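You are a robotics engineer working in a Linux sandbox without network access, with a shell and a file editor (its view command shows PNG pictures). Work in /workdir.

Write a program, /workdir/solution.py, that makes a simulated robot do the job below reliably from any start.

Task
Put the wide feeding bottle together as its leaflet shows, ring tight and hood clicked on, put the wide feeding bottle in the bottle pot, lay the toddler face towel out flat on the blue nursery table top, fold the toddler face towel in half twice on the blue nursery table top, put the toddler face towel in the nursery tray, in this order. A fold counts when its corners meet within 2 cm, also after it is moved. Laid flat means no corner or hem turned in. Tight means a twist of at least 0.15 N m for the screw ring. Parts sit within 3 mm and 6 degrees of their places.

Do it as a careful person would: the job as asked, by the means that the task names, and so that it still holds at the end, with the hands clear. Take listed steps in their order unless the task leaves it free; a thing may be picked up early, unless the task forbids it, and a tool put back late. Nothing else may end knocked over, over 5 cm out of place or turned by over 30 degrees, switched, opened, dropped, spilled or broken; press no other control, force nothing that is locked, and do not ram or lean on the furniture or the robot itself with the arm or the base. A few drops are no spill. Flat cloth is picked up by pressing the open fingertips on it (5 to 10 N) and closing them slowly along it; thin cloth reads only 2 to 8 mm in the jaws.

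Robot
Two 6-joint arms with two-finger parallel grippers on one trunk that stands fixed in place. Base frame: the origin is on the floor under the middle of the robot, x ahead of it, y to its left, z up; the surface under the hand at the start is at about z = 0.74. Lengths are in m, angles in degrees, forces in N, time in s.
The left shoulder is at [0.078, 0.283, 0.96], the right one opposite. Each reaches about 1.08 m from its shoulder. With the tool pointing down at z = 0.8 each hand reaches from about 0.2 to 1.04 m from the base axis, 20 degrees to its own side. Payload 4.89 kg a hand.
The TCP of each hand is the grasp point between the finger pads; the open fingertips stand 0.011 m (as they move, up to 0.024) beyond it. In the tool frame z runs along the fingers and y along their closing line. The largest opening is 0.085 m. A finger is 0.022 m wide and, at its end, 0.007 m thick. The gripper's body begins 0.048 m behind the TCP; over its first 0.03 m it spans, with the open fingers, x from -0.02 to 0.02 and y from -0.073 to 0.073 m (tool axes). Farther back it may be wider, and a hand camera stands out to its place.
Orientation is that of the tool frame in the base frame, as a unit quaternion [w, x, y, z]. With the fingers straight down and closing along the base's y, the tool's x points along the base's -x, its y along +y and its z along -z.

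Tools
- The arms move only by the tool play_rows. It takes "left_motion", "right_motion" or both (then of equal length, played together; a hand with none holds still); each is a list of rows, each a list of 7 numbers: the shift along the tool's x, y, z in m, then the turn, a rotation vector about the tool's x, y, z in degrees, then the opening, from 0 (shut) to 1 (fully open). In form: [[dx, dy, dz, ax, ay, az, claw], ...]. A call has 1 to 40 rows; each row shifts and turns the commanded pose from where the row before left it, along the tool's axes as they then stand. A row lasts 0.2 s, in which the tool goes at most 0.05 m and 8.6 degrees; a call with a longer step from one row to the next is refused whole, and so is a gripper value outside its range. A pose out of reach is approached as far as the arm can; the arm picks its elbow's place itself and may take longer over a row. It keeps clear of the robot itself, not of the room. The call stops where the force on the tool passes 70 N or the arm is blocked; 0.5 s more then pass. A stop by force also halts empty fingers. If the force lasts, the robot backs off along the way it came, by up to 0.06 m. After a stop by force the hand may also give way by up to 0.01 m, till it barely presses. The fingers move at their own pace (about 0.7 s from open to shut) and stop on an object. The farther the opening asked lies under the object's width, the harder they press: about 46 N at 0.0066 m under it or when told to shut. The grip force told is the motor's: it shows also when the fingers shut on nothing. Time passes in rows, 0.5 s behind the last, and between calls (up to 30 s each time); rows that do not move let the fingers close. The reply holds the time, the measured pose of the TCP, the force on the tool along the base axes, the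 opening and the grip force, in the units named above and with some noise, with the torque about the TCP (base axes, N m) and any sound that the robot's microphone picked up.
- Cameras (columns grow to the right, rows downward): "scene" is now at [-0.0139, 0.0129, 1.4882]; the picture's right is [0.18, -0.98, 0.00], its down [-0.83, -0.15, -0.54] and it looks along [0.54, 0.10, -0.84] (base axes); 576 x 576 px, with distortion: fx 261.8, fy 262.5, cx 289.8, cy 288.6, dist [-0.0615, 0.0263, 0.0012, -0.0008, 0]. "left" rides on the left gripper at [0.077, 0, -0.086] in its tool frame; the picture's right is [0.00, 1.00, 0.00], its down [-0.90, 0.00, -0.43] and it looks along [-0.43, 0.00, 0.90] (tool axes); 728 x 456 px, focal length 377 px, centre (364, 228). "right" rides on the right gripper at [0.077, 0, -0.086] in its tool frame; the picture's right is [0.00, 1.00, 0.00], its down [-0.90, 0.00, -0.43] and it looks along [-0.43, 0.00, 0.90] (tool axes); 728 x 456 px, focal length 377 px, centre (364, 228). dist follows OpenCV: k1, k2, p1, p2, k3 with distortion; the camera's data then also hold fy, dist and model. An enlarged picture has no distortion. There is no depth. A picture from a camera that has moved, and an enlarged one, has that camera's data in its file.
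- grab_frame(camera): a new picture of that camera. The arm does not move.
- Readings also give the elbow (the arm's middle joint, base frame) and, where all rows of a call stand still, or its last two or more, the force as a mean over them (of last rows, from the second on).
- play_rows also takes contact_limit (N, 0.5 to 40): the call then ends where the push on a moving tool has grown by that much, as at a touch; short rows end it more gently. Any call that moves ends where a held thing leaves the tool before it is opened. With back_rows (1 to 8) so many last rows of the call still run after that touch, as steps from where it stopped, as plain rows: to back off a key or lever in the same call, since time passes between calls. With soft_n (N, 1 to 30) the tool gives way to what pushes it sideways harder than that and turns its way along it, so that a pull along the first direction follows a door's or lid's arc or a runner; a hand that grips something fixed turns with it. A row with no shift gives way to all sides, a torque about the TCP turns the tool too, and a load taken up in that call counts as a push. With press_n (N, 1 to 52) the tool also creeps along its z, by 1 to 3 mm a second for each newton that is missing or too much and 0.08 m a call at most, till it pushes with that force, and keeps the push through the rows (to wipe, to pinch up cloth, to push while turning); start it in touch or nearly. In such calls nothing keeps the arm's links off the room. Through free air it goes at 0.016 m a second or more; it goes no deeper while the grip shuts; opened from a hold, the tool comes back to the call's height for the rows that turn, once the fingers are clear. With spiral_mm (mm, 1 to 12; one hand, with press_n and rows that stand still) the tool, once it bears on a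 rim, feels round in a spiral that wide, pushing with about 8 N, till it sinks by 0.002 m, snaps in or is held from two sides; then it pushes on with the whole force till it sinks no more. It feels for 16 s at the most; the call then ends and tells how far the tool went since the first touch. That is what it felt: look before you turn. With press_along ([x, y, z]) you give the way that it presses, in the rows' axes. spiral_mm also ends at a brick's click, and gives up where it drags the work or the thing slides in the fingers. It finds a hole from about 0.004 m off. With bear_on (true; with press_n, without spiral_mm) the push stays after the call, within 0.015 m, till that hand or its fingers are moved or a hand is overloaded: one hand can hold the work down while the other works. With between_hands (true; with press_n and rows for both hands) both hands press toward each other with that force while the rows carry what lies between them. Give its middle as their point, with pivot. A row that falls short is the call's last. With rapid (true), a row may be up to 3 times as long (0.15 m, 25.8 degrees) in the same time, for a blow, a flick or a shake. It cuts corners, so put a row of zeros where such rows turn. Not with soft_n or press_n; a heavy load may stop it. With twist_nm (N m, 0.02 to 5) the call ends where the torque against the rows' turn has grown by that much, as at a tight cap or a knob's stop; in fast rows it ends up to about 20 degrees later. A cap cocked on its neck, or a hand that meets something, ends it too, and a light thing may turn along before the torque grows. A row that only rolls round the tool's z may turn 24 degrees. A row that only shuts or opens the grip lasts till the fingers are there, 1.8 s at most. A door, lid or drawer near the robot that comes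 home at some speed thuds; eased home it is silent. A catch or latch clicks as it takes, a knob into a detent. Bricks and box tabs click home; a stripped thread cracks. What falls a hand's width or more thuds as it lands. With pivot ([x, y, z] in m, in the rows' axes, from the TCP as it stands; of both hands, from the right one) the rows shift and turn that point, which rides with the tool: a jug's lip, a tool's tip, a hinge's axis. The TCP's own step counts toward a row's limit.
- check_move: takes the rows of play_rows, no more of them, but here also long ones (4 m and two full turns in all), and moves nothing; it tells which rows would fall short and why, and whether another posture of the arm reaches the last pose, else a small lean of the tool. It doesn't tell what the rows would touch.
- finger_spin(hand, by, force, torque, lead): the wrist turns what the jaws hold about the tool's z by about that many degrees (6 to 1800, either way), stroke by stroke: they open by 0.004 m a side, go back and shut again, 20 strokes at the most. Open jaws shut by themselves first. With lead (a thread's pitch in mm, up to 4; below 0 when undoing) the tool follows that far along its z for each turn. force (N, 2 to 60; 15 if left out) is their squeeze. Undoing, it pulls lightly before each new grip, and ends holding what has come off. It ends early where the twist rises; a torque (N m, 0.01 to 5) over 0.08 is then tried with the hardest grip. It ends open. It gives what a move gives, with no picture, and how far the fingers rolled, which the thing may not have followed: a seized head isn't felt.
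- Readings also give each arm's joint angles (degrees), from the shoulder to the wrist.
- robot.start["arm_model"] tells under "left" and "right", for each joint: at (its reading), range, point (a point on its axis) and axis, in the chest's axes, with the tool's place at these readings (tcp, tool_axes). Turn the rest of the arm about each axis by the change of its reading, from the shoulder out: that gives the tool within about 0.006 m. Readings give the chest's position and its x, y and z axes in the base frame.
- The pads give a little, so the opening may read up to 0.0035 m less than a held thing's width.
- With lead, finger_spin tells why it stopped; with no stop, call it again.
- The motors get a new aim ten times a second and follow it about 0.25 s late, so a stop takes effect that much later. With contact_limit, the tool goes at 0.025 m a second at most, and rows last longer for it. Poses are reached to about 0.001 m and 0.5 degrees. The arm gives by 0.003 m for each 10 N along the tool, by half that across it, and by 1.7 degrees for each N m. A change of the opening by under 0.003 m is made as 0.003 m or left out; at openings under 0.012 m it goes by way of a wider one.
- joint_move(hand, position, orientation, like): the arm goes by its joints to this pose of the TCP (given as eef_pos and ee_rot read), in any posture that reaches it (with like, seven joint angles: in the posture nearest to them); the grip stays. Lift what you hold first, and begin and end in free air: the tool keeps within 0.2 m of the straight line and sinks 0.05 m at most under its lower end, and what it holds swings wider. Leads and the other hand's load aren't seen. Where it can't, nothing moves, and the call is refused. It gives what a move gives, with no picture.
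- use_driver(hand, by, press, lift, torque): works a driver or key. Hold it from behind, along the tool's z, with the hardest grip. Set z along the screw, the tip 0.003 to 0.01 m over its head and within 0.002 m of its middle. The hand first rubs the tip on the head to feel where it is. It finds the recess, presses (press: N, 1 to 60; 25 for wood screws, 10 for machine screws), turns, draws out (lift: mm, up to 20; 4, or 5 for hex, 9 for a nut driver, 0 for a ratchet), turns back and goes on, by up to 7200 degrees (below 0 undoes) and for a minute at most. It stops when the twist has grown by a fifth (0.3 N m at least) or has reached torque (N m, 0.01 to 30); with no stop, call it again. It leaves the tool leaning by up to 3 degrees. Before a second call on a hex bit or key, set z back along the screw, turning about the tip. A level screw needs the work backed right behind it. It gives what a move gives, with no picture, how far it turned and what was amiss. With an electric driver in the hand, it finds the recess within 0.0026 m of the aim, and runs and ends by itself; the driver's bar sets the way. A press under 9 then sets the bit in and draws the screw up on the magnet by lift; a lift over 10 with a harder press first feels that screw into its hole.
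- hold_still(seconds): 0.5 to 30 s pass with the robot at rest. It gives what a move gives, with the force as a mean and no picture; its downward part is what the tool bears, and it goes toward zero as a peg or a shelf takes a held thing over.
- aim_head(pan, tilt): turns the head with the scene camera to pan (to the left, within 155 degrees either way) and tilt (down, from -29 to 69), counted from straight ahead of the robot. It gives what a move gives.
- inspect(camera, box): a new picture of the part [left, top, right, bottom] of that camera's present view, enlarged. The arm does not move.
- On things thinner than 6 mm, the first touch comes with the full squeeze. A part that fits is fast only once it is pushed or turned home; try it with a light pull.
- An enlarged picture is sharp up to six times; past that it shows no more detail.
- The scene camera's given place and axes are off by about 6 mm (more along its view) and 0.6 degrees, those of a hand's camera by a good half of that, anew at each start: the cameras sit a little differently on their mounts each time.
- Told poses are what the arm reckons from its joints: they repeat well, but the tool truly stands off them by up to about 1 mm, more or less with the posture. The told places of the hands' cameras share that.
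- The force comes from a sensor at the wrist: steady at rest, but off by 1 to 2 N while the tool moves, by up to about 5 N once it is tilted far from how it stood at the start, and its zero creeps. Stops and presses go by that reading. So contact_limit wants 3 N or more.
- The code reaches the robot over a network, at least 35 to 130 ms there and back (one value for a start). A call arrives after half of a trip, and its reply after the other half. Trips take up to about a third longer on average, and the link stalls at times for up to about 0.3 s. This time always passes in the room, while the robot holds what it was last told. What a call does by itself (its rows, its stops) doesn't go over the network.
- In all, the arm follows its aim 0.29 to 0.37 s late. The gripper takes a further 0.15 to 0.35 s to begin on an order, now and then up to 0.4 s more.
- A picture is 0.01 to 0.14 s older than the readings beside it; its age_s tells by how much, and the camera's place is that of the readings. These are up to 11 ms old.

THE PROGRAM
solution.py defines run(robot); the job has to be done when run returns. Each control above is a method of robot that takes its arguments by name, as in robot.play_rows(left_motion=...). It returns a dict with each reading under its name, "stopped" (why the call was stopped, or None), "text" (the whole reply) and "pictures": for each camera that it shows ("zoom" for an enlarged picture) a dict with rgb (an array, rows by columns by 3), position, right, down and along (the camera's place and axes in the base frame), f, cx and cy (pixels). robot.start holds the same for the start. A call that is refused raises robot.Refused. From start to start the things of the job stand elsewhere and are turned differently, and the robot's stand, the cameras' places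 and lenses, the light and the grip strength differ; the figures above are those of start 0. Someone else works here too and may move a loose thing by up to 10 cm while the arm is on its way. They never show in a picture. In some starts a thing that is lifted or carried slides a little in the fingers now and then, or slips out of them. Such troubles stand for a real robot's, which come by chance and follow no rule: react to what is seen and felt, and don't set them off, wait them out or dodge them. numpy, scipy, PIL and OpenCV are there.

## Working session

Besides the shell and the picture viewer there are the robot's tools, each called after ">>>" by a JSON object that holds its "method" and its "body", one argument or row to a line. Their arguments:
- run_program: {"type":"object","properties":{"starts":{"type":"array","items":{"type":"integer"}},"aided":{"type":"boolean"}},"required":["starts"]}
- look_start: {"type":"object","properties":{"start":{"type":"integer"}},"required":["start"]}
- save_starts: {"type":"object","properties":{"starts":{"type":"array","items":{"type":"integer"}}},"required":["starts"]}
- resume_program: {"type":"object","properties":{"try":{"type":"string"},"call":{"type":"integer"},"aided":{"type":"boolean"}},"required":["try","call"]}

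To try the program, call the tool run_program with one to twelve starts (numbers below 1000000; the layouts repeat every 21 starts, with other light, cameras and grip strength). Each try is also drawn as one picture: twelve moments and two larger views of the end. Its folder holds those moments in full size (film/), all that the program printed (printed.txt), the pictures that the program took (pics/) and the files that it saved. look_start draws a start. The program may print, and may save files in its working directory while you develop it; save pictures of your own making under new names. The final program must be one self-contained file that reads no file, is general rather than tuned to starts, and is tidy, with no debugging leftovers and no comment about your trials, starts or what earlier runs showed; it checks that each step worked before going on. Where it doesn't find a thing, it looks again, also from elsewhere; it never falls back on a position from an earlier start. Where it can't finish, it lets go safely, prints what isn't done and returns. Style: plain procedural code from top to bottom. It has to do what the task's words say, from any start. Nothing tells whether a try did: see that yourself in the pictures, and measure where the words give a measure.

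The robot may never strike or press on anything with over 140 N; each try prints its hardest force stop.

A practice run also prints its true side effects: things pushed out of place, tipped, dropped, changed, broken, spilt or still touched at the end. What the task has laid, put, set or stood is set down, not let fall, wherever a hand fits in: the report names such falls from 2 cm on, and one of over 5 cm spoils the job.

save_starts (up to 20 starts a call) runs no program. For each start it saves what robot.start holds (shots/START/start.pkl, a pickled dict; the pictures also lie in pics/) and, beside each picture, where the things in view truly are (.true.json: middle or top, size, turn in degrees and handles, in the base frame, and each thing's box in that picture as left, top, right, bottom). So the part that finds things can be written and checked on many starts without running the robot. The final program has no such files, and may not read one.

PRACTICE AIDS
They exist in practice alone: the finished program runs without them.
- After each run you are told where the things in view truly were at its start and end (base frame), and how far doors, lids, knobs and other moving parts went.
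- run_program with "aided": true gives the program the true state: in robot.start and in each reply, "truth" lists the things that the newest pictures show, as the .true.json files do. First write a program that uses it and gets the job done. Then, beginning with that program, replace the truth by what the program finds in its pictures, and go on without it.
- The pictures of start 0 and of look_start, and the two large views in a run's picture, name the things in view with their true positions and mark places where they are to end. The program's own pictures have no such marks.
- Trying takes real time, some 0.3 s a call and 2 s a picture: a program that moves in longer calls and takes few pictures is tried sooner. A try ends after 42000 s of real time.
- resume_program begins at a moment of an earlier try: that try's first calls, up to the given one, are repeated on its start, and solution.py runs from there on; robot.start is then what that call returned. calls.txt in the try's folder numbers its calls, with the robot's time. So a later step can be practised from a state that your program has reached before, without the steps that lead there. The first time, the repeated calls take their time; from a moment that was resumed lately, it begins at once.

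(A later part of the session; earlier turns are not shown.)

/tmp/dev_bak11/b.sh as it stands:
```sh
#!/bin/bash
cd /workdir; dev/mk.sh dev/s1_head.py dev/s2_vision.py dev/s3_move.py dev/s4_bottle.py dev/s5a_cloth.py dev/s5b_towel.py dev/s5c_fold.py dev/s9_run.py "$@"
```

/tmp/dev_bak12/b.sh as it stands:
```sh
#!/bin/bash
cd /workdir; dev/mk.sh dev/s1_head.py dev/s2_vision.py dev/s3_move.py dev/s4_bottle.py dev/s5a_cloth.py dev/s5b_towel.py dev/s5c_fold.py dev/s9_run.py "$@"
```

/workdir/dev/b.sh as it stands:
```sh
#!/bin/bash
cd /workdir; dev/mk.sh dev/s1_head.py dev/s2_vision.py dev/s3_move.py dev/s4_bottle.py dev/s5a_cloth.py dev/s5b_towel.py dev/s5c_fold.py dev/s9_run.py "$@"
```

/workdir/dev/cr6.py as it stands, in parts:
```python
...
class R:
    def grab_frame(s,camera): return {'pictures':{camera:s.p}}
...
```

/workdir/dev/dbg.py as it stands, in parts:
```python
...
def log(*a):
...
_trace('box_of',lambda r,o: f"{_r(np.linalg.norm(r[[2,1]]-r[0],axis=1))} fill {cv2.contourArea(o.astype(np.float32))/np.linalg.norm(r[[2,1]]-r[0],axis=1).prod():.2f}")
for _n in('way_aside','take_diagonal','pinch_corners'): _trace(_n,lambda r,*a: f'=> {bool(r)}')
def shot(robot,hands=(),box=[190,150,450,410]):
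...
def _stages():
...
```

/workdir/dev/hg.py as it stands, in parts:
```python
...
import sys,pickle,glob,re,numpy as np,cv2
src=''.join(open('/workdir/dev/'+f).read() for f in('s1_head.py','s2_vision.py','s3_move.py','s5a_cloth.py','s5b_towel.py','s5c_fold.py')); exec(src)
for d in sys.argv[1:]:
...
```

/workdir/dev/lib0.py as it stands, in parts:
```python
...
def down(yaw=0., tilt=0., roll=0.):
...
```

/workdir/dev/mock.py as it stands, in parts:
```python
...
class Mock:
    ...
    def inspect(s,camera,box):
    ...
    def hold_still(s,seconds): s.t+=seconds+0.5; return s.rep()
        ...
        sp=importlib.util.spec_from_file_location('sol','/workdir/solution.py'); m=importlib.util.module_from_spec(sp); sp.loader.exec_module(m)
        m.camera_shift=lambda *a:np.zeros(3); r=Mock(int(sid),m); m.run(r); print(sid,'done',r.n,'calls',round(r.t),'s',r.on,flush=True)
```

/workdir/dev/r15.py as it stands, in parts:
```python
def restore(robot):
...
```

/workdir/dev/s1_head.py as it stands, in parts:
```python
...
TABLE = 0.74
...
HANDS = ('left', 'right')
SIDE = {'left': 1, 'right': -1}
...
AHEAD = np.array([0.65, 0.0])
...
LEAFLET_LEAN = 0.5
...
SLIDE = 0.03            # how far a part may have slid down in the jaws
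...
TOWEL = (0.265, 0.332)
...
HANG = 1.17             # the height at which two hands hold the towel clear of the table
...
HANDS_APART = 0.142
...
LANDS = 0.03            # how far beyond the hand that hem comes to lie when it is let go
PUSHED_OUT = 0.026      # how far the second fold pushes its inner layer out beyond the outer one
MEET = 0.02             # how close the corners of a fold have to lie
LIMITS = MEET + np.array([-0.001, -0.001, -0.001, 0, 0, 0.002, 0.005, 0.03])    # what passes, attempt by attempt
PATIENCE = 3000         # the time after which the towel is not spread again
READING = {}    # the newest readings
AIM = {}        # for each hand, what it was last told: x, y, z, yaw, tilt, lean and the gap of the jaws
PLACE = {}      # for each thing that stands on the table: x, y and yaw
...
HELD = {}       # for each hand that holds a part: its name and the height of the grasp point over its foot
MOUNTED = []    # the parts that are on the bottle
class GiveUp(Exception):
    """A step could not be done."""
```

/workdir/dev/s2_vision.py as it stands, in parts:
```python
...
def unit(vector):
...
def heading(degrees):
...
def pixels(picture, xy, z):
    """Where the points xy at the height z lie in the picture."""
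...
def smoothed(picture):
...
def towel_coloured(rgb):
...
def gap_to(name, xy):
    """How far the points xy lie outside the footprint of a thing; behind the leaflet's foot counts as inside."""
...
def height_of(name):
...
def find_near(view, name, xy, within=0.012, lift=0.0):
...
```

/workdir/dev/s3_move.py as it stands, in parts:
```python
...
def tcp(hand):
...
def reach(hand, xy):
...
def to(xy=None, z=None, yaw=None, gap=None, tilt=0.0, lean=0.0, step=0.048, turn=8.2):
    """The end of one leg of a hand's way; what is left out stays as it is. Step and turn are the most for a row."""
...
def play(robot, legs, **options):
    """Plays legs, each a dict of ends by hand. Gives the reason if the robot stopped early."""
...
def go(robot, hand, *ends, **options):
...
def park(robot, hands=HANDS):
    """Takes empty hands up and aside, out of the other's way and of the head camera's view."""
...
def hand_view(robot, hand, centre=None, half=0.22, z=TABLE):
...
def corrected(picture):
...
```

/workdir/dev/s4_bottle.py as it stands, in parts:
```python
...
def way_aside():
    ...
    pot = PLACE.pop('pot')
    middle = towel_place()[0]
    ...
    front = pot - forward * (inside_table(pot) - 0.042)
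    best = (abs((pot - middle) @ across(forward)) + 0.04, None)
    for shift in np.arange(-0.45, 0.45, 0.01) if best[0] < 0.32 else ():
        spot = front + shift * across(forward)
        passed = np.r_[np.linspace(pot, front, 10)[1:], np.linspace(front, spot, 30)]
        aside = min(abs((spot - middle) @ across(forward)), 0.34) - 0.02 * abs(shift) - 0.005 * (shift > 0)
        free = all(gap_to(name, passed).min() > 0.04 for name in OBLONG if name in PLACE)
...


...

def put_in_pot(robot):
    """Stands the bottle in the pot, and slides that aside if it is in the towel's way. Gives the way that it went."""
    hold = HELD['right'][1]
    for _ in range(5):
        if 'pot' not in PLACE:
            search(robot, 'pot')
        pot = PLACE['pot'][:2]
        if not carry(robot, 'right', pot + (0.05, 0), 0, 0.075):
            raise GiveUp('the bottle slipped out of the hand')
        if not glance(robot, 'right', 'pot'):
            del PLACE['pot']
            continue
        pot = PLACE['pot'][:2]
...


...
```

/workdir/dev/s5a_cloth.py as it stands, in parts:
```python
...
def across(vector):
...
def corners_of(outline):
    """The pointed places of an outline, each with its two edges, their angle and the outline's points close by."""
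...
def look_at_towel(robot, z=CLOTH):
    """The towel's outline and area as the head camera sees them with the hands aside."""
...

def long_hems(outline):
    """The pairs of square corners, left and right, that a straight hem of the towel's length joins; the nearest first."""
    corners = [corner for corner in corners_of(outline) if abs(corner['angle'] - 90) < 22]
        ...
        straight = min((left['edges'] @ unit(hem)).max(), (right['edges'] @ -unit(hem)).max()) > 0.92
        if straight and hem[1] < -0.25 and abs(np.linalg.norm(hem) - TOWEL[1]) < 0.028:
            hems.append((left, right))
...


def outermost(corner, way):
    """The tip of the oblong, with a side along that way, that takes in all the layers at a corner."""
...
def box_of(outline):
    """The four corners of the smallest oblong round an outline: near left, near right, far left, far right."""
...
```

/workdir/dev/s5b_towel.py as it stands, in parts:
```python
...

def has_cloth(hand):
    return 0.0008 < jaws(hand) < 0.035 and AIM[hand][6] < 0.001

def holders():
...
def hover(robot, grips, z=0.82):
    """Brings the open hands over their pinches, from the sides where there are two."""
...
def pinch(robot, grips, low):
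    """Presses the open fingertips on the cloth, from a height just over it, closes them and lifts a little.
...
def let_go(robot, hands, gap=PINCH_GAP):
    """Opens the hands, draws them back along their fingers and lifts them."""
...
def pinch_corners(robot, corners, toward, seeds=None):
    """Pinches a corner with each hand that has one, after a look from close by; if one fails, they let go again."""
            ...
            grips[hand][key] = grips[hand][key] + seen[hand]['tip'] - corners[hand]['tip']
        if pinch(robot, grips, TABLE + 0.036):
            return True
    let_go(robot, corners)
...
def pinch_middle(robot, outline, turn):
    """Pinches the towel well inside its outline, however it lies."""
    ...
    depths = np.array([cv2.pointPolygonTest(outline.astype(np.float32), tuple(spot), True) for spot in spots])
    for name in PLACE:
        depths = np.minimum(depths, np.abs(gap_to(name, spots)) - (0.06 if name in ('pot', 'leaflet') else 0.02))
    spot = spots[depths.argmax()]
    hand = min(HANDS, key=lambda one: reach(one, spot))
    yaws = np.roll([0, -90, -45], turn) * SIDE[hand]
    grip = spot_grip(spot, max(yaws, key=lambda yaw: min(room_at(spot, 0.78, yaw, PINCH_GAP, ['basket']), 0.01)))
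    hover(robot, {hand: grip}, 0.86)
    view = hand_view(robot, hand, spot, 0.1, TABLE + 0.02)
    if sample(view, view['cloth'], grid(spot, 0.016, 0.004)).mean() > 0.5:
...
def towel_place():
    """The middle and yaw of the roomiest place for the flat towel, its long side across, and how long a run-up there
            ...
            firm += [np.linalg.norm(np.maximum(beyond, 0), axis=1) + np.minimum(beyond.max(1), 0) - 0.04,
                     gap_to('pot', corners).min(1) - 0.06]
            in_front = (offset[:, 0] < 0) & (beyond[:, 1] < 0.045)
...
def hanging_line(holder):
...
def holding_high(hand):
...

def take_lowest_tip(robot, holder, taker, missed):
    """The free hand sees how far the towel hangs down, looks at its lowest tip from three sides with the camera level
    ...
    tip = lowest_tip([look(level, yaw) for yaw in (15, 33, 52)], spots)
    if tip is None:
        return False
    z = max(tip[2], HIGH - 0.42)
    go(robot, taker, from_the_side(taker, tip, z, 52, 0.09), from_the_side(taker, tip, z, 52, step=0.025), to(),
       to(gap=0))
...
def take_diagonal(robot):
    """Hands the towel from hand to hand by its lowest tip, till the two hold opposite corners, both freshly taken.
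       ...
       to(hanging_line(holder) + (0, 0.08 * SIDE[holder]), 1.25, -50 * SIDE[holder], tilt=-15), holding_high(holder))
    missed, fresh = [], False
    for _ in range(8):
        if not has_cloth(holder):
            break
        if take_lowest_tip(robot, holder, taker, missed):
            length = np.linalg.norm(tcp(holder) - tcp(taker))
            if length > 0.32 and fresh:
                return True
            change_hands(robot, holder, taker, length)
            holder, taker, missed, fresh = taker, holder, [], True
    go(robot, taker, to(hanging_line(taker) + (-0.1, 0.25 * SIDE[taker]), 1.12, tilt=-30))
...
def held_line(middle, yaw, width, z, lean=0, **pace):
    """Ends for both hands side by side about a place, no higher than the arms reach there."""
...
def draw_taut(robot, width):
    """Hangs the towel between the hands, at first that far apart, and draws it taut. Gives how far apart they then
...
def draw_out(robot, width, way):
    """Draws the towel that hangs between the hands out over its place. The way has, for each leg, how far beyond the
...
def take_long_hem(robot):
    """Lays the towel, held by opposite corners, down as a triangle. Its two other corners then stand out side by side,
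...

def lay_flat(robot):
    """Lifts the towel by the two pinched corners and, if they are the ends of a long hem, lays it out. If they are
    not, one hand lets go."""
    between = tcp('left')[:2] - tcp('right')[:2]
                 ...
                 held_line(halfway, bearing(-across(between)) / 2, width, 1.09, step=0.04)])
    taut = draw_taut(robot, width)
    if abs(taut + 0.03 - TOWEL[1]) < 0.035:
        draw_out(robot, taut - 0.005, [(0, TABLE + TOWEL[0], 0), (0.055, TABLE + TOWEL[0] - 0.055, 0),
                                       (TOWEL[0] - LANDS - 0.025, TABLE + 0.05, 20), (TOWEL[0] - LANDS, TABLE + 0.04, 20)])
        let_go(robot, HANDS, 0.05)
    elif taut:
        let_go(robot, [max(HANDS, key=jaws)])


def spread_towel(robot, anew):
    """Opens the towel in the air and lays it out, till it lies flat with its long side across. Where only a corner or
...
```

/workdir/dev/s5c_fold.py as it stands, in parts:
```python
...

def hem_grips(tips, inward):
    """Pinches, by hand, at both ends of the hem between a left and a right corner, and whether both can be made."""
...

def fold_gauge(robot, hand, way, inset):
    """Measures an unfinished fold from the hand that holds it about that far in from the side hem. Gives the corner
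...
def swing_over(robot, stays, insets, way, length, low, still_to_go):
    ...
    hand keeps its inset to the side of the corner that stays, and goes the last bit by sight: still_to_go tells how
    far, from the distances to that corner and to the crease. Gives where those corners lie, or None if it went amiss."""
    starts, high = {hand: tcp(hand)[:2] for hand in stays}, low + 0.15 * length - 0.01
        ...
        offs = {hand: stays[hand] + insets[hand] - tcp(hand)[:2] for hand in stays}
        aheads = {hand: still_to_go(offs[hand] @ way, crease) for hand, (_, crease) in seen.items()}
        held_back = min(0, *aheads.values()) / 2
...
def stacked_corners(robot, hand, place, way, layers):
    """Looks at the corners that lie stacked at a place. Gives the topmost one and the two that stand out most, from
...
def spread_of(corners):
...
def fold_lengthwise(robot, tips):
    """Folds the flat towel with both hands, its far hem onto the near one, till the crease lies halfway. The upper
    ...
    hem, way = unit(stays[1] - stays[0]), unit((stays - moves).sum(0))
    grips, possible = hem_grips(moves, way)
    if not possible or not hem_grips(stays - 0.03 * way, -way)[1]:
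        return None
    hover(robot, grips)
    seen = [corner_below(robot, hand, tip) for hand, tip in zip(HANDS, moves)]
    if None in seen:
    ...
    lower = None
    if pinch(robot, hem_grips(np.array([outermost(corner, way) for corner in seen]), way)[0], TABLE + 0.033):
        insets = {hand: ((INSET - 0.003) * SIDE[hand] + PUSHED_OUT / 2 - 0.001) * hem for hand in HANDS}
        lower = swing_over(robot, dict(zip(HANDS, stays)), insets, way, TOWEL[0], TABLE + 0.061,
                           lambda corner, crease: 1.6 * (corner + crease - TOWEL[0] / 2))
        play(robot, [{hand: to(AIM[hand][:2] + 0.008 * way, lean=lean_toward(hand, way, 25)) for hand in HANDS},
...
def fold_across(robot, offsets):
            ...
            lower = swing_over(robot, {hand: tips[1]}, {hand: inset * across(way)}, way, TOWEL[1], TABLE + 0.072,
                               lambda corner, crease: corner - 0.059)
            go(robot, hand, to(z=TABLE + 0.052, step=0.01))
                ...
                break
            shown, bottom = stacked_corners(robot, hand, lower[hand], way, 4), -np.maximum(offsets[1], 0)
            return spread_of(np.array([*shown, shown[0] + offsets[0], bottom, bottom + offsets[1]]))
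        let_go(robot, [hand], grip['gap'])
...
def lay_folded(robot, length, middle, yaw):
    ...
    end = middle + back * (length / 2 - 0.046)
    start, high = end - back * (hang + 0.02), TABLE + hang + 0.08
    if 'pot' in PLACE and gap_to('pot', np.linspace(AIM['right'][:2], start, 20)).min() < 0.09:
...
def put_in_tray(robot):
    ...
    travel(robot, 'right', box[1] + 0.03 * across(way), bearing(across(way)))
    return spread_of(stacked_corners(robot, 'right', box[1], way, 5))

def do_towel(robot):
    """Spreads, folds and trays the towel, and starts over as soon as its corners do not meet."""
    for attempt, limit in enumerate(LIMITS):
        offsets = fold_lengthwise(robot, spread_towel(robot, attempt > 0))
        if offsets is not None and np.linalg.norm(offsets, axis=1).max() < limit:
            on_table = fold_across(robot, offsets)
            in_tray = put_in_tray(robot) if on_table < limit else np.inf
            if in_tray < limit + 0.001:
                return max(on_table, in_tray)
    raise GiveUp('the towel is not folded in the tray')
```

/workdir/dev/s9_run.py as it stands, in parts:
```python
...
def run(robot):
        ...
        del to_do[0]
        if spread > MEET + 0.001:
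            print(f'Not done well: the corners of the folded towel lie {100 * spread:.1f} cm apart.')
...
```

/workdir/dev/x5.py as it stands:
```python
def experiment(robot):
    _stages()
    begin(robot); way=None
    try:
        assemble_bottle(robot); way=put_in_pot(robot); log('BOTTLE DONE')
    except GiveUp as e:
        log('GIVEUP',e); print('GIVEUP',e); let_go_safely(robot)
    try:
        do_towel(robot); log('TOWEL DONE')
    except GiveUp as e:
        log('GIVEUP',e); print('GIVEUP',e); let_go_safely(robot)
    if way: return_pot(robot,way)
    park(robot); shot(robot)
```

```bash
cd /workdir && cp -r dev /tmp/dev_bak13 && python3 - <<'EOF'
import re
def sub(f,a,b):
    s=open('dev/'+f).read(); assert s.count(a)==1,(f,a,s.count(a)); open('dev/'+f,'w').write(s.replace(a,b))
# --- room
sub('s4_bottle.py','''        for name in PLACE:
            if name not in but and height < height_of(name) + (0.03 if name == 'basket' else 0.004):
                room = min(room, gap_to(name, centre) - radius + (LEAFLET_LEAN * height if name == 'leaflet' else 0))
''','''        for name in PLACE:
            heap = 0.03 * (name == 'basket' and 'bottle' not in MOUNTED)
            if name not in but and height < height_of(name) + heap + 0.004:
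                outside = gap_to(name, centre)
                spare = {'leaflet': LEAFLET_LEAN * height, 'pot': 0.011 * (height > 0.065),
                         'tray': max(0, -2 * outside - 0.005)}
                room = min(room, outside + spare.get(name, 0) - radius)
''')
sub('s4_bottle.py','''    best = (abs((pot - middle) @ across(forward)) + 0.04, None)
    for shift in np.arange(-0.45, 0.45, 0.01) if best[0] < 0.32 else ():''','''    best = (abs((pot - middle) @ across(forward)) + 0.02, None)
    for shift in np.arange(-0.45, 0.45, 0.01) if best[0] < 0.335 else ():''')
sub('s4_bottle.py','''@ across(forward)), 0.34) - 0.02''','''@ across(forward)), 0.35) - 0.02''')
# --- pot
sub('s4_bottle.py','''def put_in_pot(robot):
    """Stands the bottle in the pot, and slides that aside if it is in the towel's way. Gives the way that it went."""
    hold = HELD['right'][1]
    for _ in range(5):
''','''def lower_into_pot(robot, xy):
    """Lowers the bottle by touch; if it sticks on the pot's wall, it stirs the pot to the middle and goes on. Tells if
    the bottle is down."""
    table = TABLE + HELD['right'][1]
    go(robot, 'right', to(xy, step=0.03), to())
    touched = go(robot, 'right', to(z=table - 0.008, step=0.005), contact_limit=4)
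    if touched and 0.011 < tcp('right')[2] - table < 0.053:
        stirring = [to(xy + 0.006 * heading(angle)) for angle in range(0, 406, 45)]
        go(robot, 'right', to(z=tcp('right')[2] + 0.004), *stirring, to(xy), to())
        touched = go(robot, 'right', to(z=table - 0.008, step=0.005), contact_limit=4)
    return touched and tcp('right')[2] < table + SLIDE


def put_in_pot(robot):
    """Stands the bottle in the pot, and slides that aside if it is in the towel's way. Gives the way that it went."""
    for shift in [np.zeros(2), *(0.005 * heading([0, 90, 270, 180])), np.zeros(2)]:
''')
sub('s4_bottle.py','''        pot = PLACE['pot'][:2]
        go(robot, 'right', to(pot, step=0.03), to())
        touched = go(robot, 'right', to(z=TABLE + hold - 0.008, step=0.005), contact_limit=4)
        view = hand_view(robot, 'right')
        if touched and tcp('right')[2] < TABLE + hold + SLIDE and find_near(view, 'pot', pot, 0.006)[0] > 0.25:
''','''        pot = PLACE['pot'][:2] + shift
        if lower_into_pot(robot, pot) and find_near(hand_view(robot, 'right'), 'pot', pot, 0.006)[0] > 0.25:
''')
# --- folds
sub('s5c_fold.py','''far, from the distances to that corner and to the crease.''','''far, from the hand and its distances to that corner and to the crease.''')
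sub('s5c_fold.py','still_to_go(offs[hand] @ way, crease)','still_to_go(hand, offs[hand] @ way, crease)')
sub('s5c_fold.py','lambda corner, crease: 1.6 * (corner + crease - TOWEL[0] / 2))',"lambda hand, corner, crease: 1.6 * (corner + crease - TO_CREASE[hand]))")
sub('s5c_fold.py','lambda corner, crease: corner - 0.059)','lambda hand, corner, crease: corner - 0.062)')
sub('s1_head.py','''MEET = 0.02 ''','''TO_CREASE = {'left': 0.1325, 'right': 0.1295}   # from the near hem to the far side of the first fold, while it is held
MEET = 0.02 ''')
sub('s5c_fold.py','(hang + 0.02)','(hang + 0.013)')
sub('s5c_fold.py',"-np.maximum(offsets[1], 0)\n","-np.maximum(offsets[1], 0) - (0.004, 0)\n")
sub('s5c_fold.py','''    grips, possible = hem_grips(moves, way)
    if not possible or not hem_grips(stays - 0.03 * way, -way)[1]:
        return None
    hover(robot, grips)
''','''    hover(robot, hem_grips(moves, way)[0])
''')
sub('s5c_fold.py','''    if pinch(robot, hem_grips(np.array([outermost(corner, way) for corner in seen]), way)[0], TABLE + 0.033):
''','''    grips = hem_grips(np.array([outermost(corner, way) for corner in seen]), way)[0]
    if pinch(robot, grips, TABLE + 0.033) and max(map(jaws, HANDS)) < 0.0055:
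''')
s=open('dev/s5c_fold.py').read(); a=s.index('def hem_grips'); b=s.index('def fold_gauge'); hg=s[a:b]; open('dev/s5c_fold.py','w').write(s[:a]+s[b:])
sub('s5b_towel.py','def has_cloth(hand):',hg+'''def can_fold(tips):
    """Tells if the towel lies flat between four corners, where the hands can get at all of them."""
    near, far = tips.reshape(2, 2, 2)
    way = unit((near - far).sum(0))
    return (np.linalg.norm(near - far, axis=1).min() > TOWEL[0] - 0.024
            and hem_grips(far, way)[1] and hem_grips(near - 0.03 * way, -way)[1])


def has_cloth(hand):''')
sub('s5c_fold.py','''    for attempt, limit in enumerate(LIMITS):
        offsets = fold_lengthwise(robot, spread_towel(robot, attempt > 0))
        if offsets is not None and np.linalg.norm(offsets, axis=1).max() < limit:
''','''    for attempt, limit in enumerate(LIMITS):
        offsets = fold_lengthwise(robot, spread_towel(robot, attempt > 0))
        while offsets is None:
            offsets = fold_lengthwise(robot, spread_towel(robot, True))
        if np.linalg.norm(offsets, axis=1).max() < limit:
''')
sub('s5c_fold.py','''            if in_tray < limit + 0.001:
                return max(on_table, in_tray)''','''            if in_tray < limit:
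                return max(on_table, in_tray)''')
sub('s5c_fold.py',"return spread_of(stacked_corners(robot, 'right', box[1], way, 5))","return spread_of(stacked_corners(robot, 'right', box[1], way, 5)) - 0.002")
sub('s9_run.py','MEET + 0.001','MEET')
# --- spreading
sub('s5b_towel.py',"gap_to('pot', corners).min(1) - 0.06]","gap_to('pot', corners).min(1) - 0.1]")
sub('s5b_towel.py','TABLE + 0.036):\n            return True','TABLE + 0.044):\n            return True')
sub('s5b_towel.py','''def take_lowest_tip(''','''def shake(robot, hands):
    """Flicks the hanging towel, so that layers which cling to each other part."""
    play(robot, [{hand: to(AIM[hand][:2] - (0.1 * out, 0), AIM[hand][2] - 0.08 * out, None, None, *AIM[hand][4:6],
                           step=0.14) for hand in hands} for out in (1, 0) * 4 + (0,) * 5], rapid=True)


def take_lowest_tip(''')
sub('s5b_towel.py','''    for _ in range(8):
        if not has_cloth(holder):
            break
        if take_lowest_tip''','''    for turn in range(8):
        if turn > 1:
            shake(robot, [holder])
        if not has_cloth(holder) or len(missed) > 2:
            break
        if take_lowest_tip''')
sub('s5b_towel.py','''    if tip is None:
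        return False
    z = max''','''    if tip is None:
        missed.append(AHEAD * 0)
        return False
    z = max''')
sub('s5b_towel.py','''def lay_flat(robot):
    """Lifts the towel by the two pinched corners and, if they are the ends of a long hem, lays it out. If they are
    not, one hand lets go."""''','''def hangs_open(robot):
    """Tells if the towel hangs between the hands as an open sheet, about as far down as its short side is long."""
    picture = corrected(robot.grab_frame(camera='scene')['pictures']['scene'])
    cloth, line = towel_coloured(smoothed(picture)), np.linspace(tcp('left'), tcp('right'), 21)[2:-2]
    at = np.array([pixels(picture, line[:, :2], line[:, 2:] - down) for down in (0.17, 0.29)]).round().astype(int)
    within, beyond = cloth[at[..., 1].clip(0, len(cloth) - 1), at[..., 0].clip(0, len(cloth) - 1)].mean(1)
    return within > 0.85 and beyond < 0.5


def lay_flat(robot):
    """Lifts the towel by the two pinched corners, shakes it open if need be and lays it out. If it does not hang open
    from a long hem, one hand lets go."""''')
sub('s5b_towel.py','''    taut = draw_taut(robot, width)
    if abs(taut + 0.03 - TOWEL[1]) < 0.035:
        draw_out(robot, taut - 0.005, [(0, TABLE + TOWEL[0], 0), (0.055, TABLE + TOWEL[0] - 0.055, 0),
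                                       (TOWEL[0] - LANDS - 0.025, TABLE + 0.05, 20), (TOWEL[0] - LANDS, TABLE + 0.04, 20)])
        let_go(robot, HANDS, 0.05)
    elif taut:
        let_go(robot, [max(HANDS, key=jaws)])
''','''    for attempt in range(3):
        taut = draw_taut(robot, width)
        if not taut:
            return
        if taut < TOWEL[1] + 0.005 and hangs_open(robot):
            landing = TOWEL[0] - LANDS
            draw_out(robot, taut - 0.005, [(0, TABLE + TOWEL[0], 0), (0.055, TABLE + TOWEL[0] - 0.055, 0),
                                           (landing - 0.025, TABLE + 0.05, 20), (landing, TABLE + 0.04, 20)])
            return let_go(robot, HANDS, 0.05)
        width = max(taut - 0.03, HANDS_APART + 0.02)
        if attempt < 2:
            play(robot, [held_line(towel_place()[0], 0, width, HANG)])
            shake(robot, HANDS)
    let_go(robot, [max(HANDS, key=jaws)])
''')
s=open('dev/s5b_towel.py').read(); a=s.index('def spread_towel')
open('dev/s5b_towel.py','w').write(s[:a]+'''def take_up(robot, outline, turn):
    """Takes hold of a towel that does not lie flat with one hand: by its nearest corner, where the layers of a fold
    part, or else in the middle."""
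    corners = [corner for corner in corners_of(outline) if 50 < corner['angle'] < 130]
    if corners and turn % 3 < 2:
        corner = min(corners, key=lambda one: one['tip'].sum())
        hand = min(HANDS, key=lambda one: reach(one, corner['tip']))
        if pinch_corners(robot, {hand: corner}, {hand: corner['tip'] + (0, 1)}):
            return
    pinch_middle(robot, outline, turn)


def spread_towel(robot, anew):
    """Opens the towel in the air and lays it out, till it lies flat with its long side across. Where only a corner or
    a hem is amiss, it lays it once more by a hem that is in order. Gives the corners, in the order of box_of."""
    touch_ups = 0
    for turn in range(20):
        if READING['time'] > PATIENCE:
            break
        if not holders():
            outline, area = look_at_towel(robot)
            hems = long_hems(outline, 0.028)
            tips = np.array([corner['tip'] for hem in hems for corner in hem])
            if len(hems) == 2 and (turn or not anew) and can_fold(tips):
                return tips
            hems += long_hems(outline, 0.07)
            if hems and area > 0.7 * np.prod(TOWEL) and touch_ups < 4:
                left, right = hems[touch_ups // 2 % len(hems)]
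                touch_ups += 1
                pinch_corners(robot, {'left': left, 'right': right}, {'left': right['tip'], 'right': left['tip']})
            else:
                touch_ups = 0
                take_up(robot, outline, turn)
        if len(holders()) == 1 and take_diagonal(robot):
            take_long_hem(robot)
        if len(holders()) == 2:
            lay_flat(robot)
    raise GiveUp('the towel does not lie flat')
''')
sub('s5a_cloth.py','''def long_hems(outline):
    """The pairs of square corners, left and right, that a straight hem of the towel's length joins; the nearest first."""''','''def long_hems(outline, within):
    """The pairs of square corners, left and right, that a straight hem joins which has the towel's length to within
    that much; the nearest first."""''')
sub('s5a_cloth.py',"hem[1] < -0.25 and abs(np.linalg.norm(hem) - TOWEL[1]) < 0.028","unit(hem)[1] < -0.75 and abs(np.linalg.norm(hem) - TOWEL[1]) < within")
EOF
cat dev/r15.py | cut -c1-300; python3 dev/pl.py | cut -c1-130
```

```text
def restore(robot):
    READING.update(robot.start)
    for h in HANDS: AIM[h]=measured_pose(h,[0,0,0,-60*SIDE[h],0,0,jaws(h) if jaws(h)>0.03 else 0])
    SCENE['left']=np.array([0.0015, 0.0005, 0.00375])
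    SCENE['right']=np.array([0.00325, -0.0005, 0.00025])
    SCENE['offset']=np.array([-0.00825, -0.0095])
    PLACE['leaflet']=np.array([0.79575, 0.1125, 3.0])
    PLACE['tray']=np.array([0.63775, -0.2355, 1.5])
    PLACE['basket']=np.array([0.61775, 0.4185, 1.5])
    PLACE['pot']=np.array([0.44333, -0.25083, 0.0])
    MOUNTED.extend(ROUND); ROUND['pot']+=[(0.16,0.0125),(0.13,0.025)]; SCENE['middle']=(PLACE['tray'][:2]+PLACE['basket'][:2])/2-(0.04,0)
    SCENE['edge']=np.array([0.33614, -0.0095, 1.0])
0 edge 0.29 pot [ 0.33 -0.22] way True towel [0.522 0.134] -5 run 95 ok [1. 1. 1.] potd 203 gaps [57, 59, 93] in 85
1 edge 0.39 pot [ 0.43 -0.26] way True towel [0.64  0.101] 0 run 100 ok [1. 1. 1.] potd 207 gaps [73, 58, 86] in 117
2 edge 0.34 pot [ 0.5  -0.34] way False towel [0.549 0.02 ] 0 run 100 ok [1. 1. 1.] potd 210 gaps [67, 59, 127] in 77
3 edge 0.29 pot [ 0.35 -0.27] way False towel [0.484 0.044] 0 run 71 ok [0.87 1.   1.  ] potd 150 gaps [9, 12, 96] in 61
4 edge 0.39 pot [ 0.43 -0.33] way True towel [0.616 0.027] 5 run 100 ok [1. 1. 1.] potd 194 gaps [37, 33, 96] in 79
5 edge 0.39 pot [ 0.46 -0.3 ] way False towel [0.602 0.065] 0 run 100 ok [1. 1. 1.] potd 197 gaps [52, 53, 91] in 79
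6 edge 0.29 pot [ 0.37 -0.25] way False towel [0.497 0.103] -5 run 71 ok [1. 1. 1.] potd 198 gaps [81, 61, 83] in 61
7 edge 0.39 pot [ 0.43 -0.4 ] way True towel [ 0.63  -0.041] 0 run 100 ok [1. 1. 1.] potd 201 gaps [47, 52, 96] in 107
8 edge 0.29 pot [ 0.33 -0.33] way True towel [0.5   0.032] 5 run 73 ok [1. 1. 1.] potd 189 gaps [46, 42, 100] in 63
9 edge 0.29 pot [ 0.33 -0.21] way True towel [0.538 0.143] 0 run 100 ok [1. 1. 1.] potd 200 gaps [56, 54, 87] in 116
10 edge 0.39 pot [ 0.43 -0.35] way True towel [0.63  0.006] 0 run 100 ok [1. 1. 1.] potd 203 gaps [93, 84, 96] in 107
11 edge 0.29 pot [ 0.33 -0.38] way True towel [ 0.495 -0.02 ] -5 run 68 ok [1. 1. 1.] potd 205 gaps [55, 52, 84] in 58
12 edge 0.29 pot [ 0.33 -0.35] way True towel [0.535 0.008] 15 run 86 ok [1. 1. 1.] potd 200 gaps [43, 44, 92] in 74
13 edge 0.24 pot [ 0.28 -0.23] way True towel [0.515 0.126] 10 run 76 ok [1. 1. 1.] potd 215 gaps [46, 74, 67] in 115
14 edge 0.39 pot [ 0.43 -0.27] way True towel [0.627 0.092] 0 run 100 ok [1. 1. 1.] potd 207 gaps [56, 48, 98] in 105
15 edge 0.34 pot [ 0.44 -0.25] way False towel [0.506 0.082] 0 run 93 ok [1. 1. 1.] potd 176 gaps [38, 36, 169] in 34
16 edge 0.29 pot [ 0.33 -0.38] way True towel [ 0.508 -0.022] 0 run 95 ok [1. 1. 1.] potd 193 gaps [34, 31, 81] in 85
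17 edge 0.34 pot [ 0.38 -0.41] way True towel [ 0.507 -0.053] 0 run 94 ok [1. 1. 1.] potd 194 gaps [36, 39, 169] in 35
18 edge 0.44 pot [ 0.64 -0.28] way False towel [0.686 0.038] 0 run 100 ok [0.88 1.   1.  ] potd 170 gaps [15, 10, 90] in 114
19 edge 0.39 pot [ 0.43 -0.19] way True towel [0.617 0.171] -5 run 100 ok [1. 1. 1.] potd 207 gaps [33, 40, 95] in 81
20 edge 0.34 pot [ 0.43 -0.34] way False towel [0.585 0.023] 0 run 100 ok [1. 1. 1.] potd 203 gaps [106, 63, 90] in 113
```

```bash
cd /workdir && python3 - <<'EOF'
def sub(f,a,b):
    s=open('dev/'+f).read(); assert s.count(a)==1,(f,a,s.count(a)); open('dev/'+f,'w').write(s.replace(a,b))
sub('s5b_towel.py','''        missed.append(AHEAD * 0)
''','')
sub('s5b_towel.py','''    missed, fresh = [], False
    for turn in range(8):
        if turn > 1:
            shake(robot, [holder])
        if not has_cloth(holder) or len(missed) > 2:
            break
''','''    missed, changed = [], -1
    for turn in range(8):
        if turn > 1:
            shake(robot, [holder])
        if not has_cloth(holder) or turn > changed + 3:
            break
''')
sub('s5b_towel.py','length > 0.32 and fresh','length > 0.32 and changed >= 0')
sub('s5b_towel.py','holder, taker, missed, fresh = taker, holder, [], True','holder, taker, missed, changed = taker, holder, [], turn')
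sub('s5b_towel.py','if taut < TOWEL[1] + 0.005 and hangs_open(robot):','if (attempt or taut > TOWEL[1] - 0.06) and taut < TOWEL[1] + 0.005 and hangs_open(robot):')
sub('mock.py','m.camera_shift=lambda *a:np.zeros(3);','m.camera_shift=lambda *a:np.zeros(3); h0=m.hangs_open; cnt=[0]; m.hangs_open=lambda r:(h0(r),cnt.append(0),len(cnt)>2)[2];')
sub('dbg.py',"for _n in('way_aside','take_diagonal','pinch_corners')","for _n in('way_aside','take_diagonal','pinch_corners','hangs_open','can_fold','lower_into_pot')")
EOF
cat > dev/x8.py <<'EOF'
def peek(robot,tag):
    robot.inspect(camera='scene',box=[170,0,430,260]); log('PEEK',tag)
def shake2(robot,hands,pattern,dx,dz):
    play(robot, [{hand: to(AIM[hand][:2] - (dx * out, 0), AIM[hand][2] - dz * out, None, None, *AIM[hand][4:6],
                           step=0.145) for hand in hands} for out in pattern], rapid=True)
def experiment(robot):
    restore(robot); _stages()
    outline,area=look_at_towel(robot); take_up(robot,outline,0)
    holder,=holders()
    go(robot, holder, to(z=max(AIM[holder][2], 1.0), step=0.035),
       to(hanging_line(holder) + (0, 0.08 * SIDE[holder]), 1.25, -50 * SIDE[holder], tilt=-15), holding_high(holder))
    peek(robot,'raised'); robot.hold_still(seconds=0.5); peek(robot,'raised+')
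    for pattern in((1,0)*4,(1,1,0,0)*2):
        shake2(robot,[holder],pattern,.1,.08)
        for k in range(4): peek(robot,f'{pattern} {k}'); robot.hold_still(seconds=0.5)
    if take_diagonal(robot):
        take_long_hem(robot)
    if len(holders())==2:
        lay_flat_test(robot)
def lay_flat_test(robot):
    global hangs_open
    h0=hangs_open; n=[]
    def hangs_open(robot):
        r=h0(robot); n.append(0); return r and len(n)>1
    lay_flat(robot); park(robot,[h for h in HANDS if not has_cloth(h)]); shot(robot)
EOF
dev/b.sh dev/dbg.py dev/x5.py && time python3 dev/mock.py 3 12 2>&1 | tail; grep -E "GIVEUP|Error|DONE" /tmp/mock/{3,12}/log.txt
```

```text
3 done 545 calls 1219 s ['sleeve', 'vent', 'teat', 'ring', 'hood']
12 done 563 calls 1269 s ['sleeve', 'vent', 'teat', 'ring', 'hood']
/tmp/mock/3/log.txt:BOTTLE DONE
/tmp/mock/3/log.txt:TOWEL DONE
/tmp/mock/12/log.txt:BOTTLE DONE
/tmp/mock/12/log.txt:TOWEL DONE
real	0m55.781s
user	0m53.040s
sys	0m2.430s
```

```bash
cd /workdir && dev/b.sh dev/dbg.py dev/r15.py dev/x8.py
```

```text
(no output)
```

>>> {"method": "resume_program", "body": {
  "try": "028_start15",
  "call": 295,
  "aided": true
}}

```text
start 15: the program ran to its end; ended at 777 s after 147 calls; force stops 0; side effects: none; picture: runs/036_start15/film.png
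truly, at the start (base frame, m): wide feeding bottle middle [0.427, 0.046, 0.792], turned 98.0 degrees; grip sleeve middle [0.71, 0.185, 0.756], turned -36.0 degrees; air vent middle [0.622, 0.129, 0.75], turned -121.0 degrees; amber teat middle [0.545, 0.011, 0.76], turned 124.0 degrees; screw ring middle [0.629, 0.003, 0.751], turned 110.0 degrees; teat hood middle [0.725, -0.02, 0.766], turned 66.0 degrees; toddler face towel middle [0.58, 0.422, 0.765], its own corners [[0.661, 0.452, 0.775], [0.67, 0.382, 0.749], [0.652, 0.403, 0.756], [0.5, 0.51, 0.766]], 27% lying open; blue nursery table top top [0.705, 0.1, 0.74], turned -90.0 degrees; nursery tray top [0.635, -0.233, 0.744], turned -88.0 degrees; nursery tray middle [0.635, -0.233, 0.757], turned -88.0 degrees; bottle pot middle [0.441, -0.247, 0.77], turned -63.0 degrees; small towel basket middle [0.617, 0.412, 0.762], turned -88.0 degrees
truly, at the end (base frame, m): wide feeding bottle middle [0.44, -0.248, 0.796], turned 114.0 degrees; grip sleeve middle [0.441, -0.248, 0.771], turned -16.0 degrees; screw ring middle [0.44, -0.248, 0.849], turned 158.0 degrees; teat hood middle [0.44, -0.248, 0.875], turned -24.0 degrees; toddler face towel middle [0.605, 0.047, 0.763], its own corners [[0.576, 0.078, 0.781], [0.638, 0.112, 0.748], [0.624, 0.026, 0.743], [0.59, 0.003, 0.743]], 21% lying open; blue nursery table top top [0.705, 0.1, 0.74], turned -90.0 degrees; nursery tray top [0.635, -0.233, 0.744], turned -88.0 degrees; bottle leaflet middle [0.887, 0.11, 0.873], turned -87.0 degrees; small towel basket middle [0.617, 0.412, 0.762], turned -89.0 degrees; nursery tray middle [0.635, -0.233, 0.757], turned -88.0 degrees; bottle pot middle [0.441, -0.247, 0.77], turned -63.0 degrees
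```

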